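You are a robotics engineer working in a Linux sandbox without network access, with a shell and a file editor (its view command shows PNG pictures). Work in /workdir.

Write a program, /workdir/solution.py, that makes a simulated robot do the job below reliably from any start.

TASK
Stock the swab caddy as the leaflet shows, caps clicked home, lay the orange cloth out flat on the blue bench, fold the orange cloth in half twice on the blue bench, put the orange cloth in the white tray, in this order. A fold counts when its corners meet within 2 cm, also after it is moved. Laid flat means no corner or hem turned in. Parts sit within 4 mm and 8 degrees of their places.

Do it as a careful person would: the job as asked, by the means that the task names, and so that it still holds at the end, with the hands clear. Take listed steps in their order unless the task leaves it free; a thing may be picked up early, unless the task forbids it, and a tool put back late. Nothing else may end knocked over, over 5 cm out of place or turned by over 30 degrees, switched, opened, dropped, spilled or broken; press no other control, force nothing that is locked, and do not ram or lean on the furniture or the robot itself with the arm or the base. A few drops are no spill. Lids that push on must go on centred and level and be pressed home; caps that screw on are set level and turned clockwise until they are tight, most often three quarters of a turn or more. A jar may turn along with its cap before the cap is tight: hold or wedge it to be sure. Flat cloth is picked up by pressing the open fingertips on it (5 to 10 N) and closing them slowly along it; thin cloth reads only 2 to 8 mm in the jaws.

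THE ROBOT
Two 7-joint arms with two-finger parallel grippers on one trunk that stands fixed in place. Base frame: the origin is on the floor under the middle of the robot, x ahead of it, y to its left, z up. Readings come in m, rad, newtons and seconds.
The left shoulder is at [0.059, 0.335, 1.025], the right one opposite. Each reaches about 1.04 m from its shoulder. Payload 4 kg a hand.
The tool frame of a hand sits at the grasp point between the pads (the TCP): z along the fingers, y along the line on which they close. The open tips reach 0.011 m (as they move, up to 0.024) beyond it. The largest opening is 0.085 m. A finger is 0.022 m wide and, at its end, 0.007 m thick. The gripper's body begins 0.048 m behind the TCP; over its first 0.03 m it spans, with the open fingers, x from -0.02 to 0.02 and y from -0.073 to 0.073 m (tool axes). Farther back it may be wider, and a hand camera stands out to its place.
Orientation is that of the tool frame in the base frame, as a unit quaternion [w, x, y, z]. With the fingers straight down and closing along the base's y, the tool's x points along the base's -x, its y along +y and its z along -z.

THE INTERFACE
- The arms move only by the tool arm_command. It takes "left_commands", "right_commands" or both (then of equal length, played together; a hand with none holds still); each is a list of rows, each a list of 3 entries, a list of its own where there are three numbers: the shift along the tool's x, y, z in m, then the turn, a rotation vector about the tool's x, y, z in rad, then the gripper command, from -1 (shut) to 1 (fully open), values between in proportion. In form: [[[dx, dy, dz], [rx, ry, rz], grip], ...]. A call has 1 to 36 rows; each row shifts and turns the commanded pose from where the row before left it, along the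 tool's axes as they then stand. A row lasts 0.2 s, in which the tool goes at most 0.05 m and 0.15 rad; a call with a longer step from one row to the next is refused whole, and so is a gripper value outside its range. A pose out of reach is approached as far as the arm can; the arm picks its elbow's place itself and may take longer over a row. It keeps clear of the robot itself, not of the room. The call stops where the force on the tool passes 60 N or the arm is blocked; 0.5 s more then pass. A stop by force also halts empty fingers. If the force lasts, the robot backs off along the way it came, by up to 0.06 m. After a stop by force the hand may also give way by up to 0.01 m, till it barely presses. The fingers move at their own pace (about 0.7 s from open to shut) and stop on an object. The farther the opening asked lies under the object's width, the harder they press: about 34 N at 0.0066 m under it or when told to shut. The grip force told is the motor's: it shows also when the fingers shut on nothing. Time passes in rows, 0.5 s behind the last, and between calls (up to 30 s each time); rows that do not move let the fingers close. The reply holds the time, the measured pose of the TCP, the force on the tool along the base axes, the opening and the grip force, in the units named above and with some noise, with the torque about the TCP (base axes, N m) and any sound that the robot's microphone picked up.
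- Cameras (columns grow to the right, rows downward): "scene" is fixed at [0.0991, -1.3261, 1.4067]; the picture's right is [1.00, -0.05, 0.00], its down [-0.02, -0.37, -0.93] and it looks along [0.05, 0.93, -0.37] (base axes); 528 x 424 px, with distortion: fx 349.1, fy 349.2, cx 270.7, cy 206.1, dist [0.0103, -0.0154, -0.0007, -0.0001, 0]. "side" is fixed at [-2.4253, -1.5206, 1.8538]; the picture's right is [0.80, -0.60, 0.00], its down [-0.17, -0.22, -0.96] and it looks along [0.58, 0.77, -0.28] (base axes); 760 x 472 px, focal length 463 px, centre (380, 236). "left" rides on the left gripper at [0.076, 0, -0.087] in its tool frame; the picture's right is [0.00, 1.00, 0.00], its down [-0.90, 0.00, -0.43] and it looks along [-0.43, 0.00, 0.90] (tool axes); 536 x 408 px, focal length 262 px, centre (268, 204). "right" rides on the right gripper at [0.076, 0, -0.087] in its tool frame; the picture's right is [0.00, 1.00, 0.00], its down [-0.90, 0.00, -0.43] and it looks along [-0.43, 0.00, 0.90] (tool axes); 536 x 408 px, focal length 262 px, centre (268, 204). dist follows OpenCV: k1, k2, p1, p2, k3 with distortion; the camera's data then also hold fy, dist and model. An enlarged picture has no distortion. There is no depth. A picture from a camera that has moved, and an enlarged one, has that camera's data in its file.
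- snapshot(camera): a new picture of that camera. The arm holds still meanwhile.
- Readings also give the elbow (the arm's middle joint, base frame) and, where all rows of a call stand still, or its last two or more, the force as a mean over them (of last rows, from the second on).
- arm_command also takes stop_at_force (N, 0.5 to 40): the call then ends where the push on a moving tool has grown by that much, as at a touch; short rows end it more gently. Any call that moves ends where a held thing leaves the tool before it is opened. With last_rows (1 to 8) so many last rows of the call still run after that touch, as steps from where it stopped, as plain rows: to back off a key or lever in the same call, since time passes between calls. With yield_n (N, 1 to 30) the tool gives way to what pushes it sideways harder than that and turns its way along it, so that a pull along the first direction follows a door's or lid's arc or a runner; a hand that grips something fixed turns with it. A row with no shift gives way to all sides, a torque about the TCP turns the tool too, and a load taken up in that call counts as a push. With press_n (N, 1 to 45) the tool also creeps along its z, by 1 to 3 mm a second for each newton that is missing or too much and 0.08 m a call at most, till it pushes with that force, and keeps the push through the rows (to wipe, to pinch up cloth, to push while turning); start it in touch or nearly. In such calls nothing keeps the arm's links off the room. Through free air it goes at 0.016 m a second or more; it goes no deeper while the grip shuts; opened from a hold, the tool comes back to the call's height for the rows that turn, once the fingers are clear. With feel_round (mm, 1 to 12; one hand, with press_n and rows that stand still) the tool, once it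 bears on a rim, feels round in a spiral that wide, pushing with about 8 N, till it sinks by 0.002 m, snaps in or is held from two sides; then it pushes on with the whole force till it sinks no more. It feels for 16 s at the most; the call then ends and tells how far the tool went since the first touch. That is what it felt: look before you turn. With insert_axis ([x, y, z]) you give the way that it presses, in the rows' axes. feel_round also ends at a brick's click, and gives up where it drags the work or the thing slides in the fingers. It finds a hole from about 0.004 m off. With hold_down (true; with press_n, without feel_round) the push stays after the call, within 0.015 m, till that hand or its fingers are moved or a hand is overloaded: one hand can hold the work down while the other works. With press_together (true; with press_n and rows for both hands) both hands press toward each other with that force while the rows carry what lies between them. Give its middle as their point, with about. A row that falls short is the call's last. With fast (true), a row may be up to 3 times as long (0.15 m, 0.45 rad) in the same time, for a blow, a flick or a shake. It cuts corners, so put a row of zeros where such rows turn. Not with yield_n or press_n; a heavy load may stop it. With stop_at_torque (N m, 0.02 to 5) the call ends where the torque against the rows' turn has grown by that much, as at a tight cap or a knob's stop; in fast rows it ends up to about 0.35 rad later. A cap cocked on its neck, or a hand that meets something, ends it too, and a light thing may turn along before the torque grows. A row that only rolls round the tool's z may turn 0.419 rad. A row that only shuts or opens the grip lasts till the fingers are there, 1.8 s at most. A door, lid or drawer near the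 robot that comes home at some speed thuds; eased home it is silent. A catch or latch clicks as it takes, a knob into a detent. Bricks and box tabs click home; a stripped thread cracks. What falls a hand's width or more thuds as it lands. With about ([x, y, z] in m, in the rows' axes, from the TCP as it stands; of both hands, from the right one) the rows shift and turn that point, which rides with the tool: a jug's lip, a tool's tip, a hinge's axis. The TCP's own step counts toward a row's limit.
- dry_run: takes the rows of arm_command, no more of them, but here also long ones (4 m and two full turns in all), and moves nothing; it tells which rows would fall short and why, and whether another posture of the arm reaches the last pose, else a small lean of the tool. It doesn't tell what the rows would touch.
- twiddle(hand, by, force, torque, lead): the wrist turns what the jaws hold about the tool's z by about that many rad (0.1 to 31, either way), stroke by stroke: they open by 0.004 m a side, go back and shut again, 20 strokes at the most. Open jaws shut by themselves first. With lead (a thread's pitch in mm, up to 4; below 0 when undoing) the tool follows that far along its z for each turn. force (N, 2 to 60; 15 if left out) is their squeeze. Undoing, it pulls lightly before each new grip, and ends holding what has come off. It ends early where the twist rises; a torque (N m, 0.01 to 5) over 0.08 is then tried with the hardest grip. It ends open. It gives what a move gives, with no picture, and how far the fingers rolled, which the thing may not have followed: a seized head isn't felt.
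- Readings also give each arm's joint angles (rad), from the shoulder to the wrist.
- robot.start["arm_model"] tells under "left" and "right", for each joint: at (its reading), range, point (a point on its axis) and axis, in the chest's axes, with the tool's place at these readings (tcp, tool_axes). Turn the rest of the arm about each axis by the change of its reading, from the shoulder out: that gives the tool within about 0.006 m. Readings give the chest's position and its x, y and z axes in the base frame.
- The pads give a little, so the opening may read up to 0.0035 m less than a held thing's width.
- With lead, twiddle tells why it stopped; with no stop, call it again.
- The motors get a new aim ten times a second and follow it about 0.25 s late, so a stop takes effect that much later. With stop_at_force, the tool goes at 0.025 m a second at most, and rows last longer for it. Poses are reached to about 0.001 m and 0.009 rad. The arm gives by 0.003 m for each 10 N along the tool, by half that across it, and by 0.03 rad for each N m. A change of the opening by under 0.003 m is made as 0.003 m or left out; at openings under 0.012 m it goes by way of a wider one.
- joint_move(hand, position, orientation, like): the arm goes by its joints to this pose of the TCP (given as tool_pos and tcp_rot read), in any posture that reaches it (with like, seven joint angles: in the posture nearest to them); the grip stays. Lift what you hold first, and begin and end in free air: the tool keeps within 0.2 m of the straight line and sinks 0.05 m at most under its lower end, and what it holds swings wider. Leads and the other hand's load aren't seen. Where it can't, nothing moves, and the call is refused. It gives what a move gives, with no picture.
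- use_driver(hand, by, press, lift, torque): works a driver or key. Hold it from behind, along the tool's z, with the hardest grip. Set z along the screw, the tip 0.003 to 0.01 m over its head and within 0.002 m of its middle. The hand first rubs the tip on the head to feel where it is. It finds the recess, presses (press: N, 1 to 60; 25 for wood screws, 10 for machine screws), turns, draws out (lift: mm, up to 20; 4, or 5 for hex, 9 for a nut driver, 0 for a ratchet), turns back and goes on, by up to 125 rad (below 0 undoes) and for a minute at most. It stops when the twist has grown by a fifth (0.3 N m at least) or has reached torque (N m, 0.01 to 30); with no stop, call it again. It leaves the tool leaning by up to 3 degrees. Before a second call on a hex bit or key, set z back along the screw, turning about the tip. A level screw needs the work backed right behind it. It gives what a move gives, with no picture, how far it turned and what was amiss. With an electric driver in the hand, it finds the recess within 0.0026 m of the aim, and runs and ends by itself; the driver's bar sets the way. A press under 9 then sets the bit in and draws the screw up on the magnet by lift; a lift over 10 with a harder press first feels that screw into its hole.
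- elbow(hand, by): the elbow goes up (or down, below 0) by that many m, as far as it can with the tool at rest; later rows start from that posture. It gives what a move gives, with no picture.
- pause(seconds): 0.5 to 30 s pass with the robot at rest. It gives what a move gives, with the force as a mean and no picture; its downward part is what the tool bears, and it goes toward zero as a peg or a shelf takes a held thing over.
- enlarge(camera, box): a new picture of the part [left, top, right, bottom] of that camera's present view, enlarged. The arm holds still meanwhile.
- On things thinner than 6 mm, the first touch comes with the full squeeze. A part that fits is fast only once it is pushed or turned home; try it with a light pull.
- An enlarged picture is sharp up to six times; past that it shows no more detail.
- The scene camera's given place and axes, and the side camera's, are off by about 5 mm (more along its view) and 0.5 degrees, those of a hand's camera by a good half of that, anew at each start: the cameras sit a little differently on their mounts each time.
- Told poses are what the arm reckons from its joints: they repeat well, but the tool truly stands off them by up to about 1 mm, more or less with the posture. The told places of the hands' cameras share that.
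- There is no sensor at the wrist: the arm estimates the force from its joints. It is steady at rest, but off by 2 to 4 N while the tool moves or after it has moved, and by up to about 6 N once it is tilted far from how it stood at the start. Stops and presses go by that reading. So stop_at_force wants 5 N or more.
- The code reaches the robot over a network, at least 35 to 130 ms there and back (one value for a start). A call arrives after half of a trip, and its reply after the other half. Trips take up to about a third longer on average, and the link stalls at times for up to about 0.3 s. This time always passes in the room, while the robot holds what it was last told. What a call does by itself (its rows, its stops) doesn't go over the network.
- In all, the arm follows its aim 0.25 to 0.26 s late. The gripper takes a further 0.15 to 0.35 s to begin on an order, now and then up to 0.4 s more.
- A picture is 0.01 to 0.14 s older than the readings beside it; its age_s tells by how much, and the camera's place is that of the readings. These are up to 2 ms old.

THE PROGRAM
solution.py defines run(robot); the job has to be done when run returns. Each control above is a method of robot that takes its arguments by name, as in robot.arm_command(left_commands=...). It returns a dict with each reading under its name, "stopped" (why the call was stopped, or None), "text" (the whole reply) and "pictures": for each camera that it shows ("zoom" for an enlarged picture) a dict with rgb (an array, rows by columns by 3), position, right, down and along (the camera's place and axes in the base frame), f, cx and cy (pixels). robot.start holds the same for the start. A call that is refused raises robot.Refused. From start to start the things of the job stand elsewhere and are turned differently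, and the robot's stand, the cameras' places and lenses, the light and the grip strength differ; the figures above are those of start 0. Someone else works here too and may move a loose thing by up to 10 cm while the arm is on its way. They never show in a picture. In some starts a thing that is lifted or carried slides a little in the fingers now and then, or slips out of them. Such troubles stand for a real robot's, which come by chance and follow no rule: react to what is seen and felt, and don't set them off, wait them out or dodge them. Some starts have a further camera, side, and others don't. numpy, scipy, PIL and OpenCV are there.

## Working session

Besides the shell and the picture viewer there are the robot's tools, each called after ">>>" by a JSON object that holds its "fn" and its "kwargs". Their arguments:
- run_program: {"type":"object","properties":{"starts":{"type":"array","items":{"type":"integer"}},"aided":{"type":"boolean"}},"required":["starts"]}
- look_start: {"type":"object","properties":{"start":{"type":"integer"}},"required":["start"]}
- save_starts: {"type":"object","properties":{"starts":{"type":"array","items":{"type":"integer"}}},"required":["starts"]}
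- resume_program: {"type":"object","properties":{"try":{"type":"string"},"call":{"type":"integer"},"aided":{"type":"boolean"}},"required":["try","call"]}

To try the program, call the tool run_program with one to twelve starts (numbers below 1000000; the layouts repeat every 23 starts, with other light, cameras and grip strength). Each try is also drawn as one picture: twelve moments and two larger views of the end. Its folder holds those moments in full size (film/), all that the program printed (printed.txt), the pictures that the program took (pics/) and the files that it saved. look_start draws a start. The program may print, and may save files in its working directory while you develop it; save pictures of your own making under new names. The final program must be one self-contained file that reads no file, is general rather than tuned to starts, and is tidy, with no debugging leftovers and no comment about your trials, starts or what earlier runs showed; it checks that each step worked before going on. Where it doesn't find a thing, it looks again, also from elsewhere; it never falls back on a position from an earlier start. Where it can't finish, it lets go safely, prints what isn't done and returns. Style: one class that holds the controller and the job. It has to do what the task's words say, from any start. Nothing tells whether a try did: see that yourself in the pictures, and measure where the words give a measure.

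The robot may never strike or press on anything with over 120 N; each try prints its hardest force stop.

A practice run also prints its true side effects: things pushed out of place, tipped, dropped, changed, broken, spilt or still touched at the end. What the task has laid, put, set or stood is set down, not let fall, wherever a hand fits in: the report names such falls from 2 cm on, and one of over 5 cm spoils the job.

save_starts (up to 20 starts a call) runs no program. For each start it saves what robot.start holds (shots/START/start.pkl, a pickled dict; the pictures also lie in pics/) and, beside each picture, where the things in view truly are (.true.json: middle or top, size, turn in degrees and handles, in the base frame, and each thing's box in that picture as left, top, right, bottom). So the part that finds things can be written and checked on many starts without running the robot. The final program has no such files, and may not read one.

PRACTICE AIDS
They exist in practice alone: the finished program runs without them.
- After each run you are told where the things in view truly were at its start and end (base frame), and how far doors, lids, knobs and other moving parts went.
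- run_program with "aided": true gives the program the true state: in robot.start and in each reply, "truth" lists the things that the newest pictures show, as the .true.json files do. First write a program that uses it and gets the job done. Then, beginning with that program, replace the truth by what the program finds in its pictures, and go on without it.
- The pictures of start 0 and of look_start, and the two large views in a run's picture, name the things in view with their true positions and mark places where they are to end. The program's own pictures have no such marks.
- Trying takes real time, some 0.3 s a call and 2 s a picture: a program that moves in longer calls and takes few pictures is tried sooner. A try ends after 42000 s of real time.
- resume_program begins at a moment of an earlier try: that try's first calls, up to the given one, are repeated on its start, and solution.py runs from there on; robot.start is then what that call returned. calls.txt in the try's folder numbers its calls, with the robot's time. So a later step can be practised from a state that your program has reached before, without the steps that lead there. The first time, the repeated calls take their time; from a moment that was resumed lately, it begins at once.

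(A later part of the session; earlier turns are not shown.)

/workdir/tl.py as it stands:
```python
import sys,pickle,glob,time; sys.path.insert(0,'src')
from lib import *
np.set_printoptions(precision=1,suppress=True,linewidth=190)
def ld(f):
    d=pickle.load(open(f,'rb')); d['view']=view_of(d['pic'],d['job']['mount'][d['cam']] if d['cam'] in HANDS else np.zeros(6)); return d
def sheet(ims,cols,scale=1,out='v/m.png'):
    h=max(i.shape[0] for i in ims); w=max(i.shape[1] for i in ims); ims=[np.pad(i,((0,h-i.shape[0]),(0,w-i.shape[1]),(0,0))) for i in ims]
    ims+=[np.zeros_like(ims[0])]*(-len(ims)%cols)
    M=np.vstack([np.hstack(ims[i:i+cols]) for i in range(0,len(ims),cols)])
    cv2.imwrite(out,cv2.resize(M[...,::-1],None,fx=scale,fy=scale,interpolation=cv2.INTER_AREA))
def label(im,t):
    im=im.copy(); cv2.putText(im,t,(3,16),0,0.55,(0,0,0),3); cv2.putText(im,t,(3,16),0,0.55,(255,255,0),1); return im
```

```bash
cd /workdir; cat src/2_caddy.py; ls old runs
```

```text
# ---------------------------------------------------------------- the caddy and its parts

# The caddy in its own frame: x to its back, y to its left, origin in the middle of its top.
CADDY_HALF = (0.038, 0.098)
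CADDY_HEIGHT = 0.034
HOLE_DEPTH = 0.028
HOLES = {
    "spray": (0.0, 0.068, 0.0192),
    "left tube": (0.014, 0.016, 0.0096),
    "right tube": (0.014, -0.030, 0.0096),
    "torch": (0.014, -0.076, 0.011),
    "vial": (-0.021, -0.007, 0.011),
    "brush": (-0.022, -0.053, 0.0073),
}
BOARD_MIDDLE = (-0.1, 0.0)
BOARD_HALF = (0.15, 0.125)
BOARD_THICKNESS = 0.008

# Each part along its axis, from its foot up. grasp and width: where it is held and how wide it is there;
# seat and mouth: the heights over the hole's floor at which its foot ends and enters; host: the part it caps;
# holder: the height of the fixture it stands in; rims and arcs: (height, radius) of the circles that show
# whole and half from above; clarity: the least that its rims stand out;
# bands: (from, to, radius, colour, whether its upper end shows that colour).
PARTS = {
    "spray": SimpleNamespace(
        length=0.102, grasp=0.062, width=0.036, seat=0.0, mouth=HOLE_DEPTH, host=None, holder=0.0,
        rims=[(0.074, 0.018), (0.079, 0.016), (0.079, 0.011), (0.1, 0.007)], arcs=[(0.002, 0.018)], clarity=0.13,
        bands=[(0.0, 0.082, 0.018, "white", True)]),
    "cap": SimpleNamespace(
        length=0.029, grasp=0.020, width=0.027, seat=0.078, mouth=0.102, host="spray", holder=0.0,
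        rims=[(0.0285, 0.0134)], arcs=[(0.0, 0.0134)], clarity=0.3,
        bands=[(0.0, 0.029, 0.0134, "blue", True)]),
    "brush": SimpleNamespace(
        length=0.101, grasp=0.062, width=0.013, seat=0.0, mouth=HOLE_DEPTH, host=None, holder=0.0,
        rims=[], arcs=[], clarity=0.0,
        bands=[(0.0, 0.070, 0.0065, "green", False), (0.082, 0.101, 0.006, "white", True)]),
    "swab": SimpleNamespace(
        length=0.076, grasp=0.068, width=0.018, seat=0.019, mouth=0.075, host="tube", holder=0.05,
        rims=[(0.076, 0.0089)], arcs=[(0.056, 0.009)], clarity=0.3,
        bands=[(0.056, 0.076, 0.009, "red", True)]),
    "vial": SimpleNamespace(
        length=0.056, grasp=0.050, width=0.023, seat=0.0, mouth=HOLE_DEPTH, host=None, holder=0.0,
        rims=[(0.0555, 0.0114)], arcs=[(0.045, 0.0114), (0.001, 0.010)], clarity=0.27,
        bands=[(0.0, 0.044, 0.010, "purple", False), (0.045, 0.056, 0.0114, "white", True)]),
    "torch": SimpleNamespace(
        length=0.085, grasp=0.074, width=0.027, seat=0.0, mouth=HOLE_DEPTH, host=None, holder=0.0,
        rims=[(0.084, 0.0134), (0.085, 0.0112)], arcs=[(0.001, 0.010)], clarity=0.3,
        bands=[(0.0, 0.084, 0.011, "black", False), (0.085, 0.085, 0.011, "white", True)]),
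    "tube": SimpleNamespace(
        length=0.075, grasp=0.063, width=0.017, seat=0.0, mouth=HOLE_DEPTH, host=None, holder=0.02,
        rims=[(0.075, 0.0085), (0.075, 0.0066)], arcs=[(0.068, 0.0087), (0.052, 0.0087)], clarity=0.26,
        bands=[(0.052, 0.068, 0.0087, "white", False)]),
}
LEAFLET = [("tube", "left tube"), ("tube", "right tube"), ("swab", "left tube"), ("swab", "right tube"),
           ("spray", "spray"), ("cap", "spray"), ("torch", "torch"), ("vial", "vial"), ("brush", "brush")]


def from_caddy(caddy, points):
    """Points of the caddy's top in the base frame; caddy is its x, y, z and yaw in degrees."""
    c, s = heading(caddy[3])
    return at_height(np.asarray(points, float)[..., :2] @ [[c, s], [-s, c]] + caddy[:2], caddy[2])


def to_caddy(caddy, points):
    c, s = heading(caddy[3])
    return (points[..., :2] - caddy[:2]) @ [[c, -s], [s, c]]


def on_ground(caddy, points):
    """These points set down on the caddy's board, or on the bench beside it."""
    beside = (np.abs(to_caddy(caddy, points) - BOARD_MIDDLE) > BOARD_HALF).any(-1)
    return at_height(points, caddy[2] - CADDY_HEIGHT - BOARD_THICKNESS * beside)


def yellow_mask(rgb):
    r, g, b = np.moveaxis(rgb.astype(np.float32) + 1, -1, 0)
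    return (np.minimum(r, g) - b > 0.25 * np.maximum(r, g)) & (g > 0.76 * r) & (r > 0.8 * g) & (g > 90)


def caddy_edges():
    """Points on the edges of the caddy's top, and the way out of the yellow at each."""
    points, normals = [], []
    for axis in (0, 1):
        along = np.eye(2)[1 - axis]
        for normal in (np.eye(2)[axis], -np.eye(2)[axis]):
            for t in np.arange(0.012 - CADDY_HALF[1 - axis], CADDY_HALF[1 - axis] - 0.01, 0.004):
                points.append(normal * CADDY_HALF[axis] + along * t)
                normals.append(normal)
            for t in (-0.004, 0.0, 0.004):
                points.append(HOLES["brush"][:2] + normal * HOLES["brush"][2] + along * t)
                normals.append(-normal)
    ring = heading(np.arange(0, 360, 15))
    for name, (x, y, radius) in HOLES.items():
        if name != "brush":
            points.extend([x, y] + radius * ring)
            normals.extend(-ring)
    return np.array(points), np.array(normals)


def rough_caddy(view, heights):
    """The caddy's pose from the yellow patch that has its shape at one of these heights, or None."""
    mask = yellow_mask(view.rgb)
    labels, count = ndimage.label(cv2.morphologyEx(np.uint8(mask), cv2.MORPH_CLOSE, np.ones((5, 5))))
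    points, normals = caddy_edges()
    shifts = at_height(grid(*[np.arange(-0.014, 0.0141, 0.002)] * 2)[:, None], 0.0)
    best_score, best = 0.3, None
    for label in np.flatnonzero(np.bincount(labels.ravel())[1:] > 500) + 1:
        rows, columns = np.nonzero(labels == label)
        bright = mask * view.rgb[..., :2].sum(-1, dtype=np.float32)
        top = cv2.GaussianBlur(ramp(bright / np.percentile(bright[rows, columns] + 1, 70), 0.7, 0.95), (0, 0), 1.0)
        for z in heights:
            middle, (a, b), angle = cv2.minAreaRect(np.float32(on_plane(view, np.c_[columns, rows] + 0.5, z)[:, :2]))
            if abs(max(a, b) - 2 * CADDY_HALF[1]) > 0.02 or abs(min(a, b) - 2 * CADDY_HALF[0]) > 0.04:
                continue
            for yaw in angle + 90 * (a > b) + grid([0, 180], np.arange(-4, 5, 2)).sum(1):
                pose = np.r_[middle, z, (yaw + 180) % 360 - 180]
                inner, outer = (sample(view, top, from_caddy(pose, points + k * normals) + shifts)
                                for k in (-0.0025, 0.0025))
                scores = np.nan_to_num(inner - outer).mean(1)
                if scores.max() > best_score:
                    best_score, best = scores.max(), pose + np.r_[shifts[scores.argmax(), 0], 0]
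    return best


def seen_caddy_edges(view, caddy, span):
    """Where the caddy's edges show in the picture: their indices and pixels."""
    points, normals = caddy_edges()
    steps = np.linspace(-span, span, 25)
    lines = from_caddy(caddy, points[:, None] + steps[:, None] * normals[:, None])
    colours = sample(view, view.rgb, lines)
    inner = sample(view, np.float32(yellow_mask(view.rgb)), lines[:, 0]) > 0.9
    change = length(colours - colours[:, :3].mean(1, keepdims=True))
    slope = ndimage.gaussian_filter1d(np.nan_to_num(change), 1.5, axis=1, order=1, mode="nearest")
    slope *= np.exp(-0.5 * (steps / span) ** 2)
    weight = np.maximum(slope - 0.7 * slope.max(1, keepdims=True), 0) + 1e-9
    offset = weight @ steps / weight.sum(1)
    good = inner & np.isfinite(change).all(1) & (np.nan_to_num(change).max(1) > 25) & (np.abs(offset) < 0.8 * span)
    return np.flatnonzero(good), project(view, from_caddy(caddy, points + offset[:, None] * normals))[good]


def fit_caddy(pictures, caddy, mount, fit_mount=False, fit_height=False):
    """The caddy's pose and the camera's mount that fit the pictures best, and the share of edges that agree."""
    points, normals = caddy_edges()
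    state = np.r_[caddy, mount]
    free = np.r_[True, True, fit_height, True, [fit_mount] * 6]
    scale = np.r_[0.003, 0.003, 0.003, 1.0, [0.003] * 3, [0.005] * 3]
    tolerance = 0.0005 * np.sqrt(len(points))

    def residuals(values):
        state[free] = values * scale[free]
        misses = [0.4 * state[4:] / scale[4:]]
        for picture, (index, pixels) in zip(pictures, found):
            local = to_caddy(state, on_plane(view_of(picture, state[4:]), pixels, state[2]))
            misses.append(((local - points[index]) * normals[index]).sum(1) / tolerance)
        return np.concatenate(misses)

    for span in (0.007, 0.005, 0.003, 0.002):
        found = [seen_caddy_edges(view_of(picture, state[4:]), state[:4], span) for picture in pictures]
        fit = least_squares(residuals, state[free] / scale[free], loss="soft_l1", f_scale=0.0005 / tolerance)
        misses = residuals(fit.x)[6:] * tolerance
    return state[:4], state[4:], np.sum(np.abs(misses) < 0.001) / (len(points) * len(pictures))


def board_grey(view, caddy):
    """The colour of the grey board in front of the caddy."""
    spots = from_caddy(caddy, grid(np.arange(-0.23, -0.06, 0.005), np.arange(-0.1, 0.1, 0.005)))
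    return np.nanmedian(sample(view, view.rgb, spots - CADDY_HEIGHT * UP), 0)


def colour_maps(view, grey):
    """How well each pixel fits each colour name, given the colour that the board has in the picture."""
    r, g, b = np.moveaxis(cv2.GaussianBlur(np.float32(view.rgb), (0, 0), 0.7) / np.float32(grey) + 0.02, -1, 0)
    top, warm = np.maximum(np.maximum(r, g), b), np.minimum(r, g)
    lit = ramp(top, 0.2, 0.35)
    return {
        "white": ramp(warm + 1.5 * np.clip(warm - b, -0.05, 0.2), 1.15, 1.4) * ramp(b / r, 0.62, 0.72),
        "black": ramp(top, 0.7, 0.5),
        "red": ramp((r - g) / r, 0.2, 0.4) * ramp((g - b) / r, 0.2, 0.1) * ramp((r - b) / r, 0.1, 0.3) * lit,
        "blue": ramp((b - r) / b, 0.48, 0.62) * ramp((b - g) / b, 0.15, 0.28) * lit,
        "purple": ramp((np.minimum(r, b) - g) / top, 0.05, 0.15) * ramp(b / r, 0.9, 1.1) * lit,
        "green": ramp((g - np.maximum(r, b)) / g, 0.1, 0.25) * lit,
    }


def colour_scores(views, kind, feet, axes):
    """How well the pictures show this part's colours inside its outline and not outside, for each trial pose."""
    def mean(colour, points):
        return np.nan_to_num(sample(view, view.maps[colour], np.array(points))).mean(0)

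    total, weights = 0.0, 0.0
    for view in views:
        sight = unit(view.position - feet - PARTS[kind].grasp * axes)
        across = unit(np.cross(axes, sight + 1e-4))
        facing, upward = np.cross(across, axes), np.cross(sight, across)
        cosine = (axes * sight).sum(-1)
        for low, high, radius, colour, shows in PARTS[kind].bands:
            side_area = 2 * radius * (high - low) * length(np.cross(axes, sight))
            end_area = np.pi * radius ** 2 * np.maximum(cosine, 0) * shows
            side = mean(colour, [feet + t * axes + radius * (c * across + s * facing)
                                 for t in low + (high - low) * np.array([0.1, 0.5, 0.9])
                                 for c, s in heading([45, 90, 135])])
            end = mean(colour, [feet + high * axes + 0.8 * radius * (c * across + s * facing)
                                for c, s in heading(np.arange(0, 360, 45))]) if shows else 0.0
            outside = mean(colour, [feet + t * axes + radius * (c * across - s * np.sign(cosine)[:, None] * facing)
                                    + 0.003 * (c * across + s * upward)
                                    for t, first in ((high, 0), (low, 180))
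                                    for c, s in heading(first + np.arange(0, 181, 45))])
            area = side_area + end_area + 1e-9
            total = total + np.sqrt(area) * ((side * side_area + end * end_area) / area - outside)
            weights = weights + np.sqrt(area)
    return total / weights


def find_part(views, kind, spots, lying):
    """The pose, upright or lying on one of these spots, in which this kind of part fits the pictures best."""
    part = PARTS[kind]
    bands = part.bands[:1] if lying else part.bands
    middle = lying * (bands[0][0] + bands[0][1]) / 2
    spots = spots + lying * part.width / 2 * UP
    presence = sum(np.nan_to_num(sample(view, view.maps[colour], spots + (not lying) * (low + high) / 2 * UP))
                   for view in views for low, high, _, colour, _ in bands)
    spots = spots[np.argsort(-presence, kind="stable")[:300 if lying else 1500]]
    axes = at_height(heading(np.arange(0, 360, 15)), 0.0) if lying else UP[None]
    feet, axes = (spots[:, None] - middle * axes).reshape(-1, 3), np.tile(axes, (len(spots), 1))
    scores = colour_scores(views, kind, feet, axes)
    ticks = np.arange(-2, 3)
    dx, dy, turn = (t.ravel() for t in np.meshgrid(ticks, ticks, ticks if lying else [0]))
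    for step in (0.002, 0.001):
        keep = np.argsort(-scores)[:8]
        centres = (feet[keep] + middle * axes[keep])[:, None] + step * np.c_[dx, dy, 0 * dx]
        axes = unit(axes[keep][:, None] + (30 * step * turn)[:, None] * np.cross(UP, axes[keep])[:, None])
        feet, axes = (centres - middle * axes).reshape(-1, 3), axes.reshape(-1, 3)
        scores = colour_scores(views, kind, feet, axes)
    best = scores > scores.max() - 0.01
    best &= (length(feet - feet[scores.argmax()]) < 0.01) & (axes @ axes[scores.argmax()] > 0.95)
    return SimpleNamespace(kind=kind, foot=feet[best].mean(0), axis=unit(axes[best].mean(0)), lying=lying,
                           score=scores.max())


def body_points(kind, foot, axis, start=0.0, margin=0.0):
    """Points on the cylinder that encloses a part, from a height on its axis to its top."""
    across = unit(np.cross(axis, [0.6, 0.8, 0.001]))
    ring = (PARTS[kind].width / 2 + margin) * heading(np.arange(0, 360, 30)) @ [across, np.cross(axis, across)]
    return np.concatenate([foot + t * axis + ring for t in np.linspace(start - margin, PARTS[kind].length + margin, 6)])


def blank_out(view, kind, foot, axis):
    """Clears a part that has been identified from the picture's colour maps."""
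    outline = cv2.convexHull(np.int32(project(view, body_points(kind, foot, axis, PARTS[kind].bands[0][0], 0.003))))
    for image in view.maps.values():
        cv2.fillConvexPoly(image, outline, 0)


def circle_contrast(view, circles, feet, axes, angles):
    """How clearly these circles of a nearly upright part stand out in the picture, for each trial pose."""
    image = np.log(cv2.GaussianBlur(np.float32(view.rgb), (0, 0), 0.8) + 20)
    ring = at_height(heading(angles), 0.0)
    ring = ring - (axes @ ring.T)[..., None] * UP
    score = 0.0
    for height, radius in circles:
        centres = (feet + height * axes)[:, None]
        inner, outer = (sample(view, image, centres + (radius + k) * ring) for k in (-0.0004, 0.0004))
        contrast = length(np.nan_to_num(inner - outer))
        score = score + (contrast / (contrast + 0.06)).mean(1) / len(circles)
    return score


def find_rim(view, kind, foot, span):
    """An upright part's foot near this one, from the circles at its top; None if they do not show."""
    usual = None
    for reach, step in ((span, 0.0007), (0.0007, 0.00015)):
        feet = foot + at_height(grid(*[np.arange(-reach, reach + 1e-6, step)] * 2), 0.0)
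        scores = circle_contrast(view, PARTS[kind].rims, feet, UP[None], np.arange(0, 360, 10))
        foot, usual = feet[scores.argmax()], usual or np.median(scores)
    return foot if scores.max() - usual > PARTS[kind].clarity else None


def find_held(view, kind, foot, forward):
    """The foot and axis of a part that hangs in the fingers, which let it shift and tip along forward."""
    part = PARTS[kind]
    seen = find_rim(view, kind, foot, 0.008)
    if seen is None:
        return foot, UP
    top = seen + part.length * UP
    tips = np.radians(np.arange(-15, 15.1, 0.25))
    axes = np.outer(np.sin(tips), forward) + np.outer(np.cos(tips), UP)
    scores = circle_contrast(view, part.arcs, top - part.length * axes, axes, bearing(forward) + np.arange(-50, 51, 5))
    axis = axes[np.argmax(scores - 0.7 * np.abs(tips))]
    return top - part.length * axis, axis

old:
e1.py
e10.py
e2.py
e3.py
e4.py
e5.py
e6.py
e7.py
e8.py
e9.py
m1.py
m2.py
t.py
t_cal.py
t_cal2.py
t_cal3.py
t_cal4.py
t_hand.py
t_sur.py
vis.py

runs:
003_start0
004_start0
005_start0
006_start0
007_start0
008_start0
009_start0
010_start0
011_start0
012_start0
013_start0
014_start0
015_start0
016_start0
017_start0
018_start0
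019_start0
020_start1
020_start2
020_start3
020_start4
021_start0
021_start10
021_start11
021_start5
021_start6
021_start7
021_start8
021_start9
022_start12
022_start8
023_start13
023_start14
023_start15
023_start16
023_start17
023_start18
023_start19
023_start20
023_start21
023_start22
024_start17
024_start18
024_start20
024_start21
```

```bash
cd /workdir; cat base.py; cat x_cad.py
```

```text
import numpy as np, cv2, pickle
from scipy.spatial.transform import Rotation as Rot
np.set_printoptions(precision=4,suppress=True,linewidth=160)
def rot_of(q): return Rot.from_quat([q[1],q[2],q[3],q[0]])
def quat_of(R):
    q=R.as_quat(); return [float(q[3]),float(q[0]),float(q[1]),float(q[2])]
DOWN=rot_of([0,1,0,0])
def unit(a): return np.array([np.cos(np.radians(a)),np.sin(np.radians(a))])
def ang(v): return float(np.degrees(np.arctan2(v[1],v[0])))
def att(spin,tilt=0,heading=None): return np.r_[spin,tilt*unit(spin if heading is None else heading)]
def rot(a): return Rot.from_rotvec([a[2],-a[1],0],degrees=True)*Rot.from_euler('z',a[0],degrees=True)*DOWN
def att_of(R):
    z=R.apply([0,0,1]); t=np.degrees(np.arctan2(np.hypot(z[0],z[1]),-z[2])); l=t*unit(ang(z))
    x=(Rot.from_rotvec([l[1],-l[0],0],degrees=True).inv()*R).apply([1,0,0]); return np.r_[ang(x),l]
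def grip_of(w): return float(np.clip(w/0.085*2-1,-1,1))
def reach(h,p,a):
    w=np.array(p)-0.3095*rot(a).apply([0,0,1]); return np.linalg.norm(w-[0.059,0.335 if h=='left' else -0.335,1.025])
LIKE=[-0.1,0.5,-0.6,1.4,0.3,1.1,-0.5]
class B:
    def __init__(s,robot):
        s.r=robot; s.last=robot.start; s.n=0; s.truth=robot.start.get('truth')
        s.grip={h:(grip_of(robot.start[h+'_opening']) if robot.start[h+'_grip_force']<5 else -1) for h in ('left','right')}
    def pose(s,h): return np.array(s.last[h+'_tool_pos']),att_of(rot_of(s.last[h+'_tcp_rot']))
    def rows2(s,ways,step=0.04,turn=0.13):
        hands=sorted({h for w in ways for h in w}); cur={h:s.pose(h) for h in hands}; out={h:[] for h in hands}
        for w in ways:
            seg={};n=1
            for h in hands:
                p,a=cur[h]; t=w.get(h,(None,None))
                p1=p if t[0] is None else np.array(t[0],float); a1=a if t[1] is None else np.array(t[1],float)
                if len(t)>2 and t[2] is not None: s.grip[h]=grip_of(t[2])
                seg[h]=(p,a,p1,a1); cur[h]=(p1,a1)
                if reach(h,p1,a1)>0.728: print('   ! reach',h,p1,a1,reach(h,p1,a1))
                n=max(n,int(np.ceil(max(np.linalg.norm(p1-p)/step,np.radians(np.linalg.norm(a1-a))/turn))))
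            for h in hands:
                p,a,p1,a1=seg[h]
                for i in range(n):
                    R0=rot(a+(a1-a)*i/n); R1=rot(a+(a1-a)*(i+1)/n)
                    out[h].append([R0.inv().apply((p1-p)/n).tolist(),(R0.inv()*R1).as_rotvec().tolist(),s.grip[h]])
        return out
    def play(s,rows,**k):
        n=len(next(iter(rows.values())))
        for i in range(0,n,36):
            s.last=s.r.arm_command(**{h+'_commands':rows[h][i:i+36] for h in rows},**k)
            for l in s.last['text'].split('\n'):
                if not any(l.startswith(x) for x in ('time','left_','right_','chest','left joints','right joints','truth')): print('   |',l[:130])
            if s.last['stopped']: break
        return s.last
    def go2(s,ways,step=0.04,turn=0.13,**k): return s.play(s.rows2(ways,step,turn),**k)
    def go(s,h,way,step=0.04,turn=0.13,**k): return s.go2([{h:w} for w in way],step,turn,**k)
    def hold(s,hs,ws,**k):
        if isinstance(hs,str): hs=[hs]
        for h in hs: s.grip[h]=grip_of(ws[-1])
        return s.play({h:[[[0,0,0],[0,0,0],grip_of(w)] for w in ws] for h in hs},**k)
    def jm(s,h,p,a,like=None):
        s.last=s.r.joint_move(hand=h,position=list(map(float,p)),orientation=quat_of(rot(a)),like=like or LIKE); return s.last
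    def st(s,h,tag=''):
        l=s.last; print(tag,h,'t',l['time'],l[h+'_tool_pos'],'F',l[h+'_force'],'op',l[h+'_opening'],l[h+'_grip_force'],'q',np.round(l[h+'_joint angles'],1))
    def thing(s,name):
        return [t for t in s.truth if t['name']==name]
    def cloth(s,tag=''):
        for t in s.thing('orange cloth'):
            print(tag,'cloth',t['own_corners'],'open',t['lies_open'],'top',t['top_z']); return np.array(t['own_corners'])
    def snap(s,cam,name,box=None):
        r=s.r.snapshot(camera=cam) if box is None else s.r.enlarge(camera=cam,box=[int(x) for x in box])
        if r.get('truth'): s.truth=r['truth']
        p=r['pictures'][cam if box is None else 'zoom']
        pickle.dump((p,{k:v for k,v in r.items() if k!='pictures'}),open(name+'.pkl','wb'))
        cv2.imwrite(name+'.png',p['rgb'][:,:,::-1]); return p
def project(p,X):
    d=np.asarray(X)-p['position']; z=d@p['along']
    return np.stack([p['cx']+p['f']*(d@p['right'])/z,p['cy']+p['f']*(d@p['down'])/z],-1)
def onplane(p,uv,z):
    uv=np.asarray(uv,float); d=np.multiply.outer((uv[...,0]-p['cx'])/p['f'],p['right'])+np.multiply.outer((uv[...,1]-p['cy'])/p['f'],p['down'])+p['along']
    return p['position']+d*((z-p['position'][2])/d[...,2])[...,None]
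def ortho(p,z=0.741,x=(0.48,0.98),y=(-0.3,0.3),res=0.001):
    X,Y=np.meshgrid(np.arange(x[1],x[0],-res),np.arange(y[1],y[0],-res),indexing='ij')
    uv=project(p,np.dstack([X,Y,np.full_like(X,z)])).astype(np.float32)-0.5
    return cv2.remap(p['rgb'],uv[...,0],uv[...,1],cv2.INTER_LINEAR),X,Y
def orange(im):
    f=im.astype(float)+1; r,g,b=f[...,0],f[...,1],f[...,2]
    return (r>1.12*b)&(g<0.9*r)&(g>0.3*r)&(r>45)&((g-b)<0.75*(r-b))
def outline(p):
    im,X,Y=ortho(p); m=cv2.morphologyEx(orange(im).astype(np.uint8),cv2.MORPH_CLOSE,np.ones((3,3)))
    m[X<0.51]=0
    c=max(cv2.findContours(m,cv2.RETR_EXTERNAL,cv2.CHAIN_APPROX_NONE)[0],key=cv2.contourArea)[:,0]
    P=np.c_[X[c[:,1],c[:,0]],Y[c[:,1],c[:,0]]]
    d=np.r_[0,np.cumsum(np.linalg.norm(np.diff(np.r_[P,P[:1]],axis=0),axis=1))]
    t=np.arange(0,d[-1],0.001); P=np.c_[np.interp(t,d,np.r_[P[:,0],P[0,0]]),np.interp(t,d,np.r_[P[:,1],P[0,1]])]
    return P
def pinch_att(h,q,axis):
    """axis: heading of the closing line"""
    best=None
    for spin in (axis+90-360,axis-90,axis+90,axis-90+360,axis-90-360,axis+90+360):
        home=-20 if h=='left' else 20
        if abs(spin-home)>115: continue
        for tilt in range(-35,36,5):
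            a=att(spin,tilt); r=reach(h,[q[0],q[1],0.80],a)
            c=abs(tilt)/30+abs(spin-home)/200+max(0,r-0.69)*100
            if best is None or c<best[0]: best=(c,a)
    return best[1]
def tcp_for(q,a,z=0.741):
    """TCP for which the lowest fingertip edge touches q"""
    R=rot(a); zt=R.apply([0,0,1]); xt=R.apply([1,0,0]); t=np.hypot(a[1],a[2])
    off=0.0235*zt-0.011*xt*np.sign(xt[2])*min(1,t/8)
    return np.r_[q[:2],z]-off
def pinch(b,targets,w=0.03):
    T={}
    for h,(q,axis) in targets.items():
        a=pinch_att(h,q,axis); T[h]=(tcp_for(q,a),a); print('pinch',h,q,a)
    b.go2([{h:(p+[0,0,0.08],a,w) for h,(p,a) in T.items()},{h:(p+[0,0,0.002],a,w) for h,(p,a) in T.items()}])
    for h in T:
        b.hold(h,[w]*3+list(np.linspace(w,0,8))+[0]*2,press_n=7)
        if b.last['stopped']: b.hold(h,[0,0])
        b.st(h,'pinched')
    return T
def zoom_at(b,cam,name,X,size,full=None):
    r=b.r.snapshot(camera=cam); p=r['pictures'][cam]
    u,v=project(p,X); half=max(45,p['f']*size/2/np.linalg.norm(X-p['position']))
    H,W=p['rgb'].shape[:2]; u=np.clip(u,half,W-half); v=np.clip(v,half*.76,H-half*.76)
    return b.snap(cam,name,[u-half,v-half*.76,u+half,v+half*.76])
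def pinch2(b,targets,w=0.03,n=8,press=7,pre=2):
    T={}
    for h,t in targets.items():
        q=t[0]; a=pinch_att(h,q,t[1]) if np.isscalar(t[1]) else t[1]; T[h]=(tcp_for(q,a),a); print('pinch',h,q,a)
    b.go2([{h:(p+[0,0,0.05],a,w) for h,(p,a) in T.items()},{h:(p+[0,0,0.001],a,w) for h,(p,a) in T.items()}])
    t0=b.last['time']
    b.hold(list(T),[w]*pre+list(np.linspace(w,0,n))+[0],press_n=press)
    if b.last['stopped']: b.hold(list(T),[0,0])
    for h in T: b.st(h,'pinched %.1f'%(b.last['time']-t0))
    return T
def slowclose(b,hs,w,n,extra=4):
    ws=list(np.linspace(w,0,n+1)[1:])+[0]*extra
    for h in hs: b.grip[h]=-1
    return b.play({h:[[[0,0,0.00002],[0,0,0],grip_of(x)] for x in ws] for h in hs})
def _truth_near(job, kind, foot):
    T=[t for t in (job.robot.truth or []) if kind in t['name'] and 'foot_top_z' in t and t['size'][0]<0.11 and 'caddy' not in t['name'] and (kind!='spray' or 'cap' not in t['name']) and (kind!='swab' or 'tube' not in t['name'])]
    return min(T,key=lambda t:np.linalg.norm(np.array(t['centre'][:2])-foot[:2])) if T else None
def _sight(r,job,hand,thing):
    t=_truth_near(job,thing.kind,thing.foot)
    if t: note('TRUE sight',thing.kind,((thing.foot+PARTS[thing.kind].length/2*thing.axis)-t['centre'])*1000,t['tilt'],t['yaw'])
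def _fc(r,job,hand): note('TRUE caddy',(job.caddy-[.81,.29,.782,0])*[1000,1000,1000,1],job.mount[hand]*1000)
def _tc(r,job,view,hand):
    t=[t for t in job.robot.truth or [] if t['name']=='swab caddy']
    if t: note('TRUE track',(job.caddy[:2]-t[0]['centre'][:2])*1000,job.caddy[3]-t[0]['yaw']-90,t[0]['centre'])
def _pic(s,r):
    if _STACK[-1:]==['aim']:
        p=s.job.pose('left')[0]
        for t in r.get('truth') or []:
            if 'foot_top_z' in t and np.linalg.norm(t['centre'][:2]-p[:2])<0.03 and t['foot_top_z'][0]>0.785: note('TRUE held',t['name'],(t['centre']-p)*1000,t['tilt'])
DEV.update(after_sight=_sight,after_find_caddy=_fc,after_track_caddy=_tc,on_pic=_pic)
```

View /workdir/start0/pics/000_scene.png

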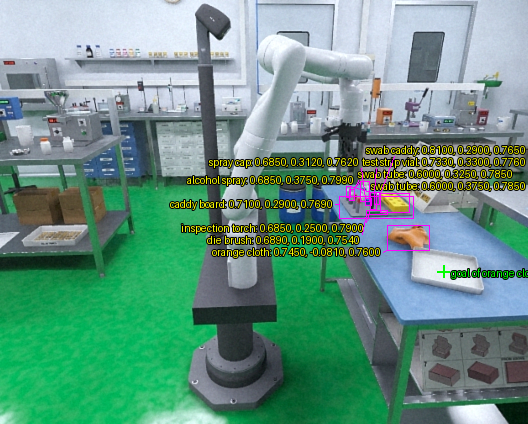

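```bash
cd /workdir; ls runs/011_start0 runs/024_start17 | head -80; cat runs/011_start0/printed.txt | cut -c1-220 | tail -60; cat old/e9.py; python3 -c "
import json;print(json.dumps([t for t in json.load(open('shots/0/pics/000_scene.true.json'))['things'] if 'cloth' in t['name'] or 'tray' in t['name']]))" || (ls shots/0 shots/0/pics; head -c 1500 shots/0/pics/*scene*.true.json)
```

```text
runs/011_start0:
a0.pkl
a0.png
a1.pkl
a1.png
a2.pkl
a2.png
a5.pkl
a5.png
a6.pkl
a6.png
a7.pkl
a7.png
calls.txt
film
film.png
pics
printed.txt
solution.py

runs/024_start17:
0004_find_caddy.pkl
0007_find_caddy.pkl
0010_find_caddy.pkl
0013_find_caddy.pkl
0019_survey.pkl
0022_survey.pkl
0025_survey.pkl
0028_sight.pkl
0032_sight.pkl
0036_sight.pkl
0041_aim.pkl
0043_aim.pkl
0052_is_home.pkl
0055_sight.pkl
0059_sight.pkl
0063_sight.pkl
0068_aim.pkl
0070_aim.pkl
0079_is_home.pkl
0082_sight.pkl
0086_sight.pkl
0090_sight.pkl
0095_aim.pkl
0097_aim.pkl
0109_is_home.pkl
0112_sight.pkl
0116_sight.pkl
0120_sight.pkl
0125_aim.pkl
0127_aim.pkl
0139_is_home.pkl
0142_sight.pkl
0146_sight.pkl
0151_aim.pkl
0153_aim.pkl
0162_is_home.pkl
0165_sight.pkl
0169_sight.pkl
0173_sight.pkl
0178_aim.pkl
0180_aim.pkl
0192_is_home.pkl
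0195_sight.pkl
0199_sight.pkl
0203_sight.pkl
0208_aim.pkl
0210_aim.pkl
0218_is_home.pkl
0221_sight.pkl
0225_sight.pkl
0229_sight.pkl
0234_aim.pkl
0236_aim.pkl
0244_is_home.pkl
0247_sight.pkl
0252_sight.pkl
0264_is_home.pkl
0267_top.pkl
calls.txt
 cloth [[0.552, -0.135, 0.751], [0.804, -0.128, 0.741], [0.781, 0.164, 0.754], [0.584, 0.134, 0.743]] open 0.83 top 0.765
pinch right [ 0.7914 -0.121 ] [ 4.5037 14.9537  1.1779]
pinched 7.5 right t 122.8 [0.8001, -0.1206, 0.7659] F [0.3, -1.1, 5.8] op 0.002 8.9 q [ 0.2  1.2 -0.4  0.7  0.5  1.  -0.4]
 cloth [[0.568, -0.146, 0.749], [0.791, -0.101, 0.749], [0.81, 0.145, 0.746], [0.597, 0.13, 0.743]] open 0.8 top 0.766
pinch left [0.7987 0.1361] [ 4.5037 19.9382  1.5705]
pinched 7.4 left t 133.7 [0.8053, 0.1339, 0.7673] F [-0.4, -0.3, 7.2] op 0.0023 13.3 q [ 0.2  1.2 -0.3  0.8  0.5  0.8 -0.6]
 cloth [[0.575, -0.135, 0.749], [0.791, -0.101, 0.749], [0.808, 0.134, 0.741], [0.611, 0.142, 0.746]] open 0.79 top 0.767
[ 4.6604 20.2592  1.0551] [ 4.3919 14.894   1.3759]
 left t 137.5 [0.6584, 0.129, 1.0952] F [2.3, -9.4, 0.4] op 0.0029 15.1 q [ 0.2  0.5 -0.3  1.3  0.5  1.  -0.6]
 right t 137.5 [0.6566, -0.1298, 1.1001] F [0.8, 10.8, -0.3] op 0.0029 12.6 q [ 0.2  0.4 -0.4  1.3  0.5  1.  -0.6]
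 cloth [[0.641, -0.119, 0.797], [0.656, -0.13, 1.074], [0.665, 0.129, 1.068], [0.612, 0.157, 0.839]] open 0.14 top 1.086
 cloth [[0.546, -0.133, 0.747], [0.814, -0.132, 0.751], [0.824, 0.13, 0.748], [0.564, 0.144, 0.759]] open 0.94 top 0.764
   | right hand out of reach, approached as far as the arm can: row 1 (row 1: the arm can't take that pose from this posture; short by 
 cloth [[0.544, -0.133, 0.747], [0.826, -0.137, 0.741], [0.846, 0.139, 0.743], [0.566, 0.143, 0.759]] open 0.97 top 0.759
def run(robot):
    b=B(robot); h='left'
    b.jm(h,[0.55,0.28,1.0],att(0,10))
    b.go(h,[([0.66,0.29,1.0],att(0,20),0.085)]); b.snap(h,'over')
    def show(tag,names):
        for t in b.truth:
            if t['name'] in names: print('  ',tag,t['name'],t['centre'],'tilt',t['tilt'],t['foot_top_z'],'yaw',t['yaw'])
    C=b.thing('swab caddy')[0]; cc=np.array(C['centre'][:2])
    posts=[(*t['centre'][:2],0.008,0.798) for t in b.thing('test swab')]+[(*t['centre'][:2],0.013,0.77) for t in b.thing('swab tube')]+[(cc[0],cc[1]+y,0.04,0.782) for y in (-0.07,-0.035,0,0.035,0.07)]
    for i,(spin,D) in enumerate([(45,0.26),(90,0.28),(0,0.25),(-45,0.3),(-90,0.28)]):
        p,a=view_pose(h,np.r_[cc,0.782],spin,D,120); print(p,a); b.go(h,[(p,a)]); b.snap(h,'cal%d'%i); b.st(h)
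    b.go(h,[([0.66,0.29,1.0],att(0,20),0.085)])
    steps=[('swab tube','tube0',0.017,0.063,0.754),('swab tube','tube1',0.017,0.063,0.754),('test swab','tube0',0.018,0.069,0.773),('test swab','tube1',0.018,0.069,0.773),
           ('alcohol spray','spray',0.036,0.062,0.754),('spray cap','spray',0.027,0.02,0.832),('inspection torch','torch',0.027,0.074,0.754),('test strip vial','vial',0.023,0.051,0.754),('die brush','brush',0.013,0.064,0.754)]
    for i,(name,hole,d,g,seat) in enumerate(steps):
      for attempt in range(3):
        tag='s%d%s'%(i,'abc'[attempt])
        b.go(h,[([0.66,0.29,1.0],att(0,20),0.085)]); b.snap(h,tag+'_over')
        world=b.truth; C=b.thing('swab caddy')[0]; cc=np.array(C['centre'][:2]); H={k:cc+Rot.from_euler('z',C['yaw']+90,degrees=True).apply([*v,0])[:2] for k,v in HOLES.items()}
        c=[t for t in world if t['name']==name and np.linalg.norm(np.array(t['centre'][:2])-H[hole])>0.01 and t['centre'][0]<cc[0]-0.03]
        if not c: print('MISSING',name); break
        c=max(c,key=lambda t:t['centre'][1]); print('STEP',i,name,c['centre'],c['tilt'],'caddy',C['centre'],C['yaw'])
        if c['tilt']>10 and name!='die brush' or c['centre'][2]<0.7: print('FALLEN'); break
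        obst=[p for p in posts if np.hypot(p[0]-c['centre'][0],p[1]-c['centre'][1])>0.01]+[(*t['centre'][:2],t['size'][0]/2,t['foot_top_z'][1]) for t in world if t is not c and 'foot_top_z' in t and t['size'][0]<0.05 and np.linalg.norm(np.array(t['centre'][:2])-H[hole])>0.01]
        G0=np.r_[c['centre'][:2],c['foot_top_z'][0]+g]; G1=np.r_[H[hole],seat+g]; w=d+0.012
        top=np.r_[c['centre'][:2],c['foot_top_z'][1]]
        p,a=view_pose(h,top,0,0.985-top[2],179,[20,25,30]); b.go(h,[(p,a,0.05)]); zoom(b,h,tag+'_top',top,0.06 if i==8 else 0.03)
        if not any(t['name']==name and np.linalg.norm(np.array(t['centre'])-c['centre'])<0.004 for t in b.truth): print('MOVED before look'); continue
        if name=='die brush':
            G0=np.r_[c['centre'][0]-0.0505+g,c['centre'][1],c['foot_top_z'][0]+0.0065]; a0,a1=att(c['yaw']+90,-10),att(0,80)
            p0=tcp_at(G0,a0,d,0.004); p1=tcp_at(G1,a1,d,0.004)
            b.go(h,[(p0+[-0.03,0,0.07],a0,w),(p0+[0,0,0.03],a0,w)])
        else:
            a0,a1=plan(G0,G1,w,obst,d+0.007)
            p0=tcp_at(G0,a0,d); p1=tcp_at(G1,a1,d)
            b.go(h,[(np.r_[p0[:2],0.885],a0,w)])
        b.go(h,[(p0,a0,w)]); zoom(b,h,tag+'_pre',G0,0.03)
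        if not any(t['name']==name and np.linalg.norm(np.array(t['centre'])-c['centre'])<0.004 for t in b.truth): print('MOVED before grasp'); b.go(h,[(np.r_[p0[:2],0.9],a0,w)]); continue
        b.hold(h,[0]); b.st(h,'grasp')
        zc=(0.86 if i<6 else 0.797)+g
        rim=0.782 if seat<0.76 else (0.829 if 'swab' in name else 0.856)
        ph=p1+[0,0,rim-seat+0.012]; zc=max(zc,ph[2])
        if name=='die brush':
            b.go(h,[(p0+[0,0,0.01],a0),([0.70,0.22,0.86],att(0,10)),([0.73,0.237,0.87],att(0,80)),(ph,a1)],step=0.025,turn=0.1)
        else: b.go(h,[(np.r_[p0[:2],zc],a0),(np.r_[p1[:2],zc],a1),(ph,a1)],step=0.025,turn=0.1)
        if b.last['stopped'] or b.last['left_opening']<0.005:
            b.st(h,'LOST'); robot.pause(seconds=2); b.go(h,[(b.pose(h)[0]*[1,1,0]+[0,0,0.95],None)]); continue
        b.go(h,[(ph,a1)]); Gh=G1+ph-p1; zoom(b,h,tag+'_hole',Gh-[0,0,0.02],0.04); b.st(h,'above')
        t=[t for t in b.truth if t['name']==name and t['foot_top_z'][0]>0.77]
        if t:
            t=max(t,key=lambda t:t['centre'][2]); print('INHAND',name,np.round(1000*(np.r_[t['centre'][:2],t['foot_top_z'][0]+g]-Gh-(b.pose(h)[0]-ph)),1),t['tilt'])
        b.go(h,[(p1-[0,0,0.015],a1)],step=0.005,stop_at_force=6); gap=b.pose(h)[0][2]-p1[2]; print('gap %.4f'%gap,b.last['left_force'])
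        if gap>0.008:
            b.hold(h,[0]*3,press_n=8,feel_round=5,insert_axis=rot(a1).inv().apply([0,0,-1]).tolist()); b.st(h,'FELT'); print('gap %.4f'%(b.pose(h)[0][2]-p1[2]))
        if seat>0.76:
            for k in range(5):
                b.play({h:[[rot(a1).inv().apply([0,0,-0.005]).tolist(),[0,0,0],-1]]*2+[[[0,0,0],[0,0,0],-1]]*2}); b.st(h,'pressed')
                if b.last.get('heard') or b.last['left_force'][2]>42: break
            b.play({h:[[rot(a1).inv().apply([0,0,0.005]).tolist(),[0,0,0],-1]]*(2*k+2)}); b.st(h,'eased')
        b.hold(h,[d+0.007])
        p=b.pose(h)[0]; b.go(h,[(np.r_[p[:2],0.93] if name!='die brush' else p+[-0.04,0,0.02],a1)]); break
    b.go(h,[([0.70,0.25,0.95],att(0,60)),([0.66,0.29,1.0],att(0,20),0.085)]); b.snap(h,'end')
[{"name": "orange cloth", "centre": [0.745, -0.081, 0.76], "corners": [[0.742, -0.177, 0.753], [0.823, -0.037, 0.741], [0.709, 0.019, 0.741], [0.644, -0.072, 0.761]], "top_z": 0.799, "own_corners": [[0.823, -0.037, 0.741], [0.801, -0.12, 0.741], [0.777, -0.109, 0.786], [0.709, 0.019, 0.741]], "lies_open": 0.24, "box": [387, 225, 429, 250]}, {"name": "white tray", "top": [0.756, -0.316, 0.744], "size": [0.206, 0.196], "yaw": -116.0}]
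```

```bash
cd /workdir; cat > t.py <<'E'
from tl import *
import os
ims=[]
for r in ['004','005','006','007','008','009','010','011']:
    for f in sorted(glob.glob(f'runs/{r}_start0/*.png')):
        if 'film' in f: continue
        print(f)
E
python3 t.py | tr '\n' ' '; ls old; cat old/e8.py; cat old/e7.py
```

```text
runs/004_start0/a0.png runs/004_start0/a1.png runs/004_start0/a2.png runs/004_start0/a3.png runs/004_start0/a4.png runs/004_start0/a5.png runs/004_start0/a6.png runs/004_start0/a7.png runs/004_start0/a8.png runs/005_start0/h0.png runs/005_start0/h1.png runs/005_start0/h2.png runs/005_start0/h3.png runs/005_start0/h4.png runs/005_start0/h5.png runs/005_start0/l0.png runs/005_start0/l1.png runs/005_start0/l2.png runs/005_start0/l3.png runs/005_start0/l4.png runs/005_start0/l5.png runs/006_start0/l0.png runs/006_start0/l1.png runs/006_start0/l2.png runs/006_start0/l3.png runs/007_start0/a0.png runs/007_start0/a1.png runs/007_start0/a2.png runs/007_start0/a3.png runs/008_start0/a0.png runs/008_start0/a1.png runs/008_start0/a2.png runs/008_start0/a3.png runs/008_start0/a4.png runs/008_start0/a5.png runs/009_start0/a0.png runs/009_start0/a1.png runs/009_start0/a2.png runs/009_start0/a3.png runs/009_start0/a4.png runs/009_start0/a5.png runs/009_start0/a6.png runs/009_start0/a7.png runs/010_start0/a0.png runs/010_start0/a1.png runs/010_start0/a2.png runs/010_start0/a5.png runs/010_start0/a6.png runs/010_start0/a7.png runs/011_start0/a0.png runs/011_start0/a1.png runs/011_start0/a2.png runs/011_start0/a5.png runs/011_start0/a6.png runs/011_start0/a7.png e1.py
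e10.py
e2.py
e3.py
e4.py
e5.py
e6.py
e7.py
e8.py
e9.py
m1.py
m2.py
t.py
t_cal.py
t_cal2.py
t_cal3.py
t_cal4.py
t_hand.py
t_sur.py
vis.py
def run(robot):
    b=B(robot)
    b.go2([{'left':([0.46,0.2,0.9],att(-60,50)),'right':([0.58,-0.1,0.9],att(0,0))},{'left':([0.50,0.08,0.82],att(-50,62))}])
    p=b.snap('left','a0'); c=b.cloth()
    k=0
    for (t,ins,w,n,mv) in ((0.02,0.002,0.02,4,0),(0.25,0.0,0.016,3,0),(0.5,0.001,0.02,4,1),(0.72,0.006,0.022,4,0)):
        q=c[0,:2]+t*(c[1,:2]-c[0,:2])+[0,ins]
        a=att(0,0 if t<0.6 else 10); P=tcp_for(np.array(q),a)
        u,v=project(p,np.r_[q,0.75]); v=max(v,40); u=min(u,490); box=[u-45,v-38,u+45,v+30]
        b.go('right',[(P+[0,0,0.03],a,w),(P+[0,0,0.001],a,w),(P+[0,0,-0.002],a,w)]); b.st('right','press')
        ws=list(np.linspace(w,0,n+1)[1:]); b.grip['right']=-1
        b.play({'right':[[[0,-mv*w/2/n*(1 if i<n else 0),0.00002],[0,0,0],grip_of(x)] for i,x in enumerate(ws+[0]*3)]}); b.st('right','shut')
        b.snap('left',f'b{k}2',box); b.cloth()
        P=b.pose('right')[0]
        b.go('right',[(P+[0,0,0.03],a)]); b.st('right','up')
        b.snap('left',f'b{k}3',box); b.cloth()
        b.go('right',[(P+[0,0,0.006],a)])
        b.hold('right',[0.014])
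        b.go('right',[(P+[0,0,0.04],a)])
        b.snap('left',f'b{k}5',box); c=b.cloth()
        k+=1
def run(robot):
    b=B(robot)
    p=b.snap('right','a0'); c=b.cloth()
    for i in range(4): zoom_at(b,'right',f'a1{i}',c[i],0.1)
    b.go('right',[([0.50,-0.05,0.86],att(10,45))])
    p=b.snap('right','a2'); 
    for i in range(4): zoom_at(b,'right',f'a3{i}',c[i],0.1)
    robot.pause(seconds=10)
    b.snap('right','a4'); c=b.cloth()
```

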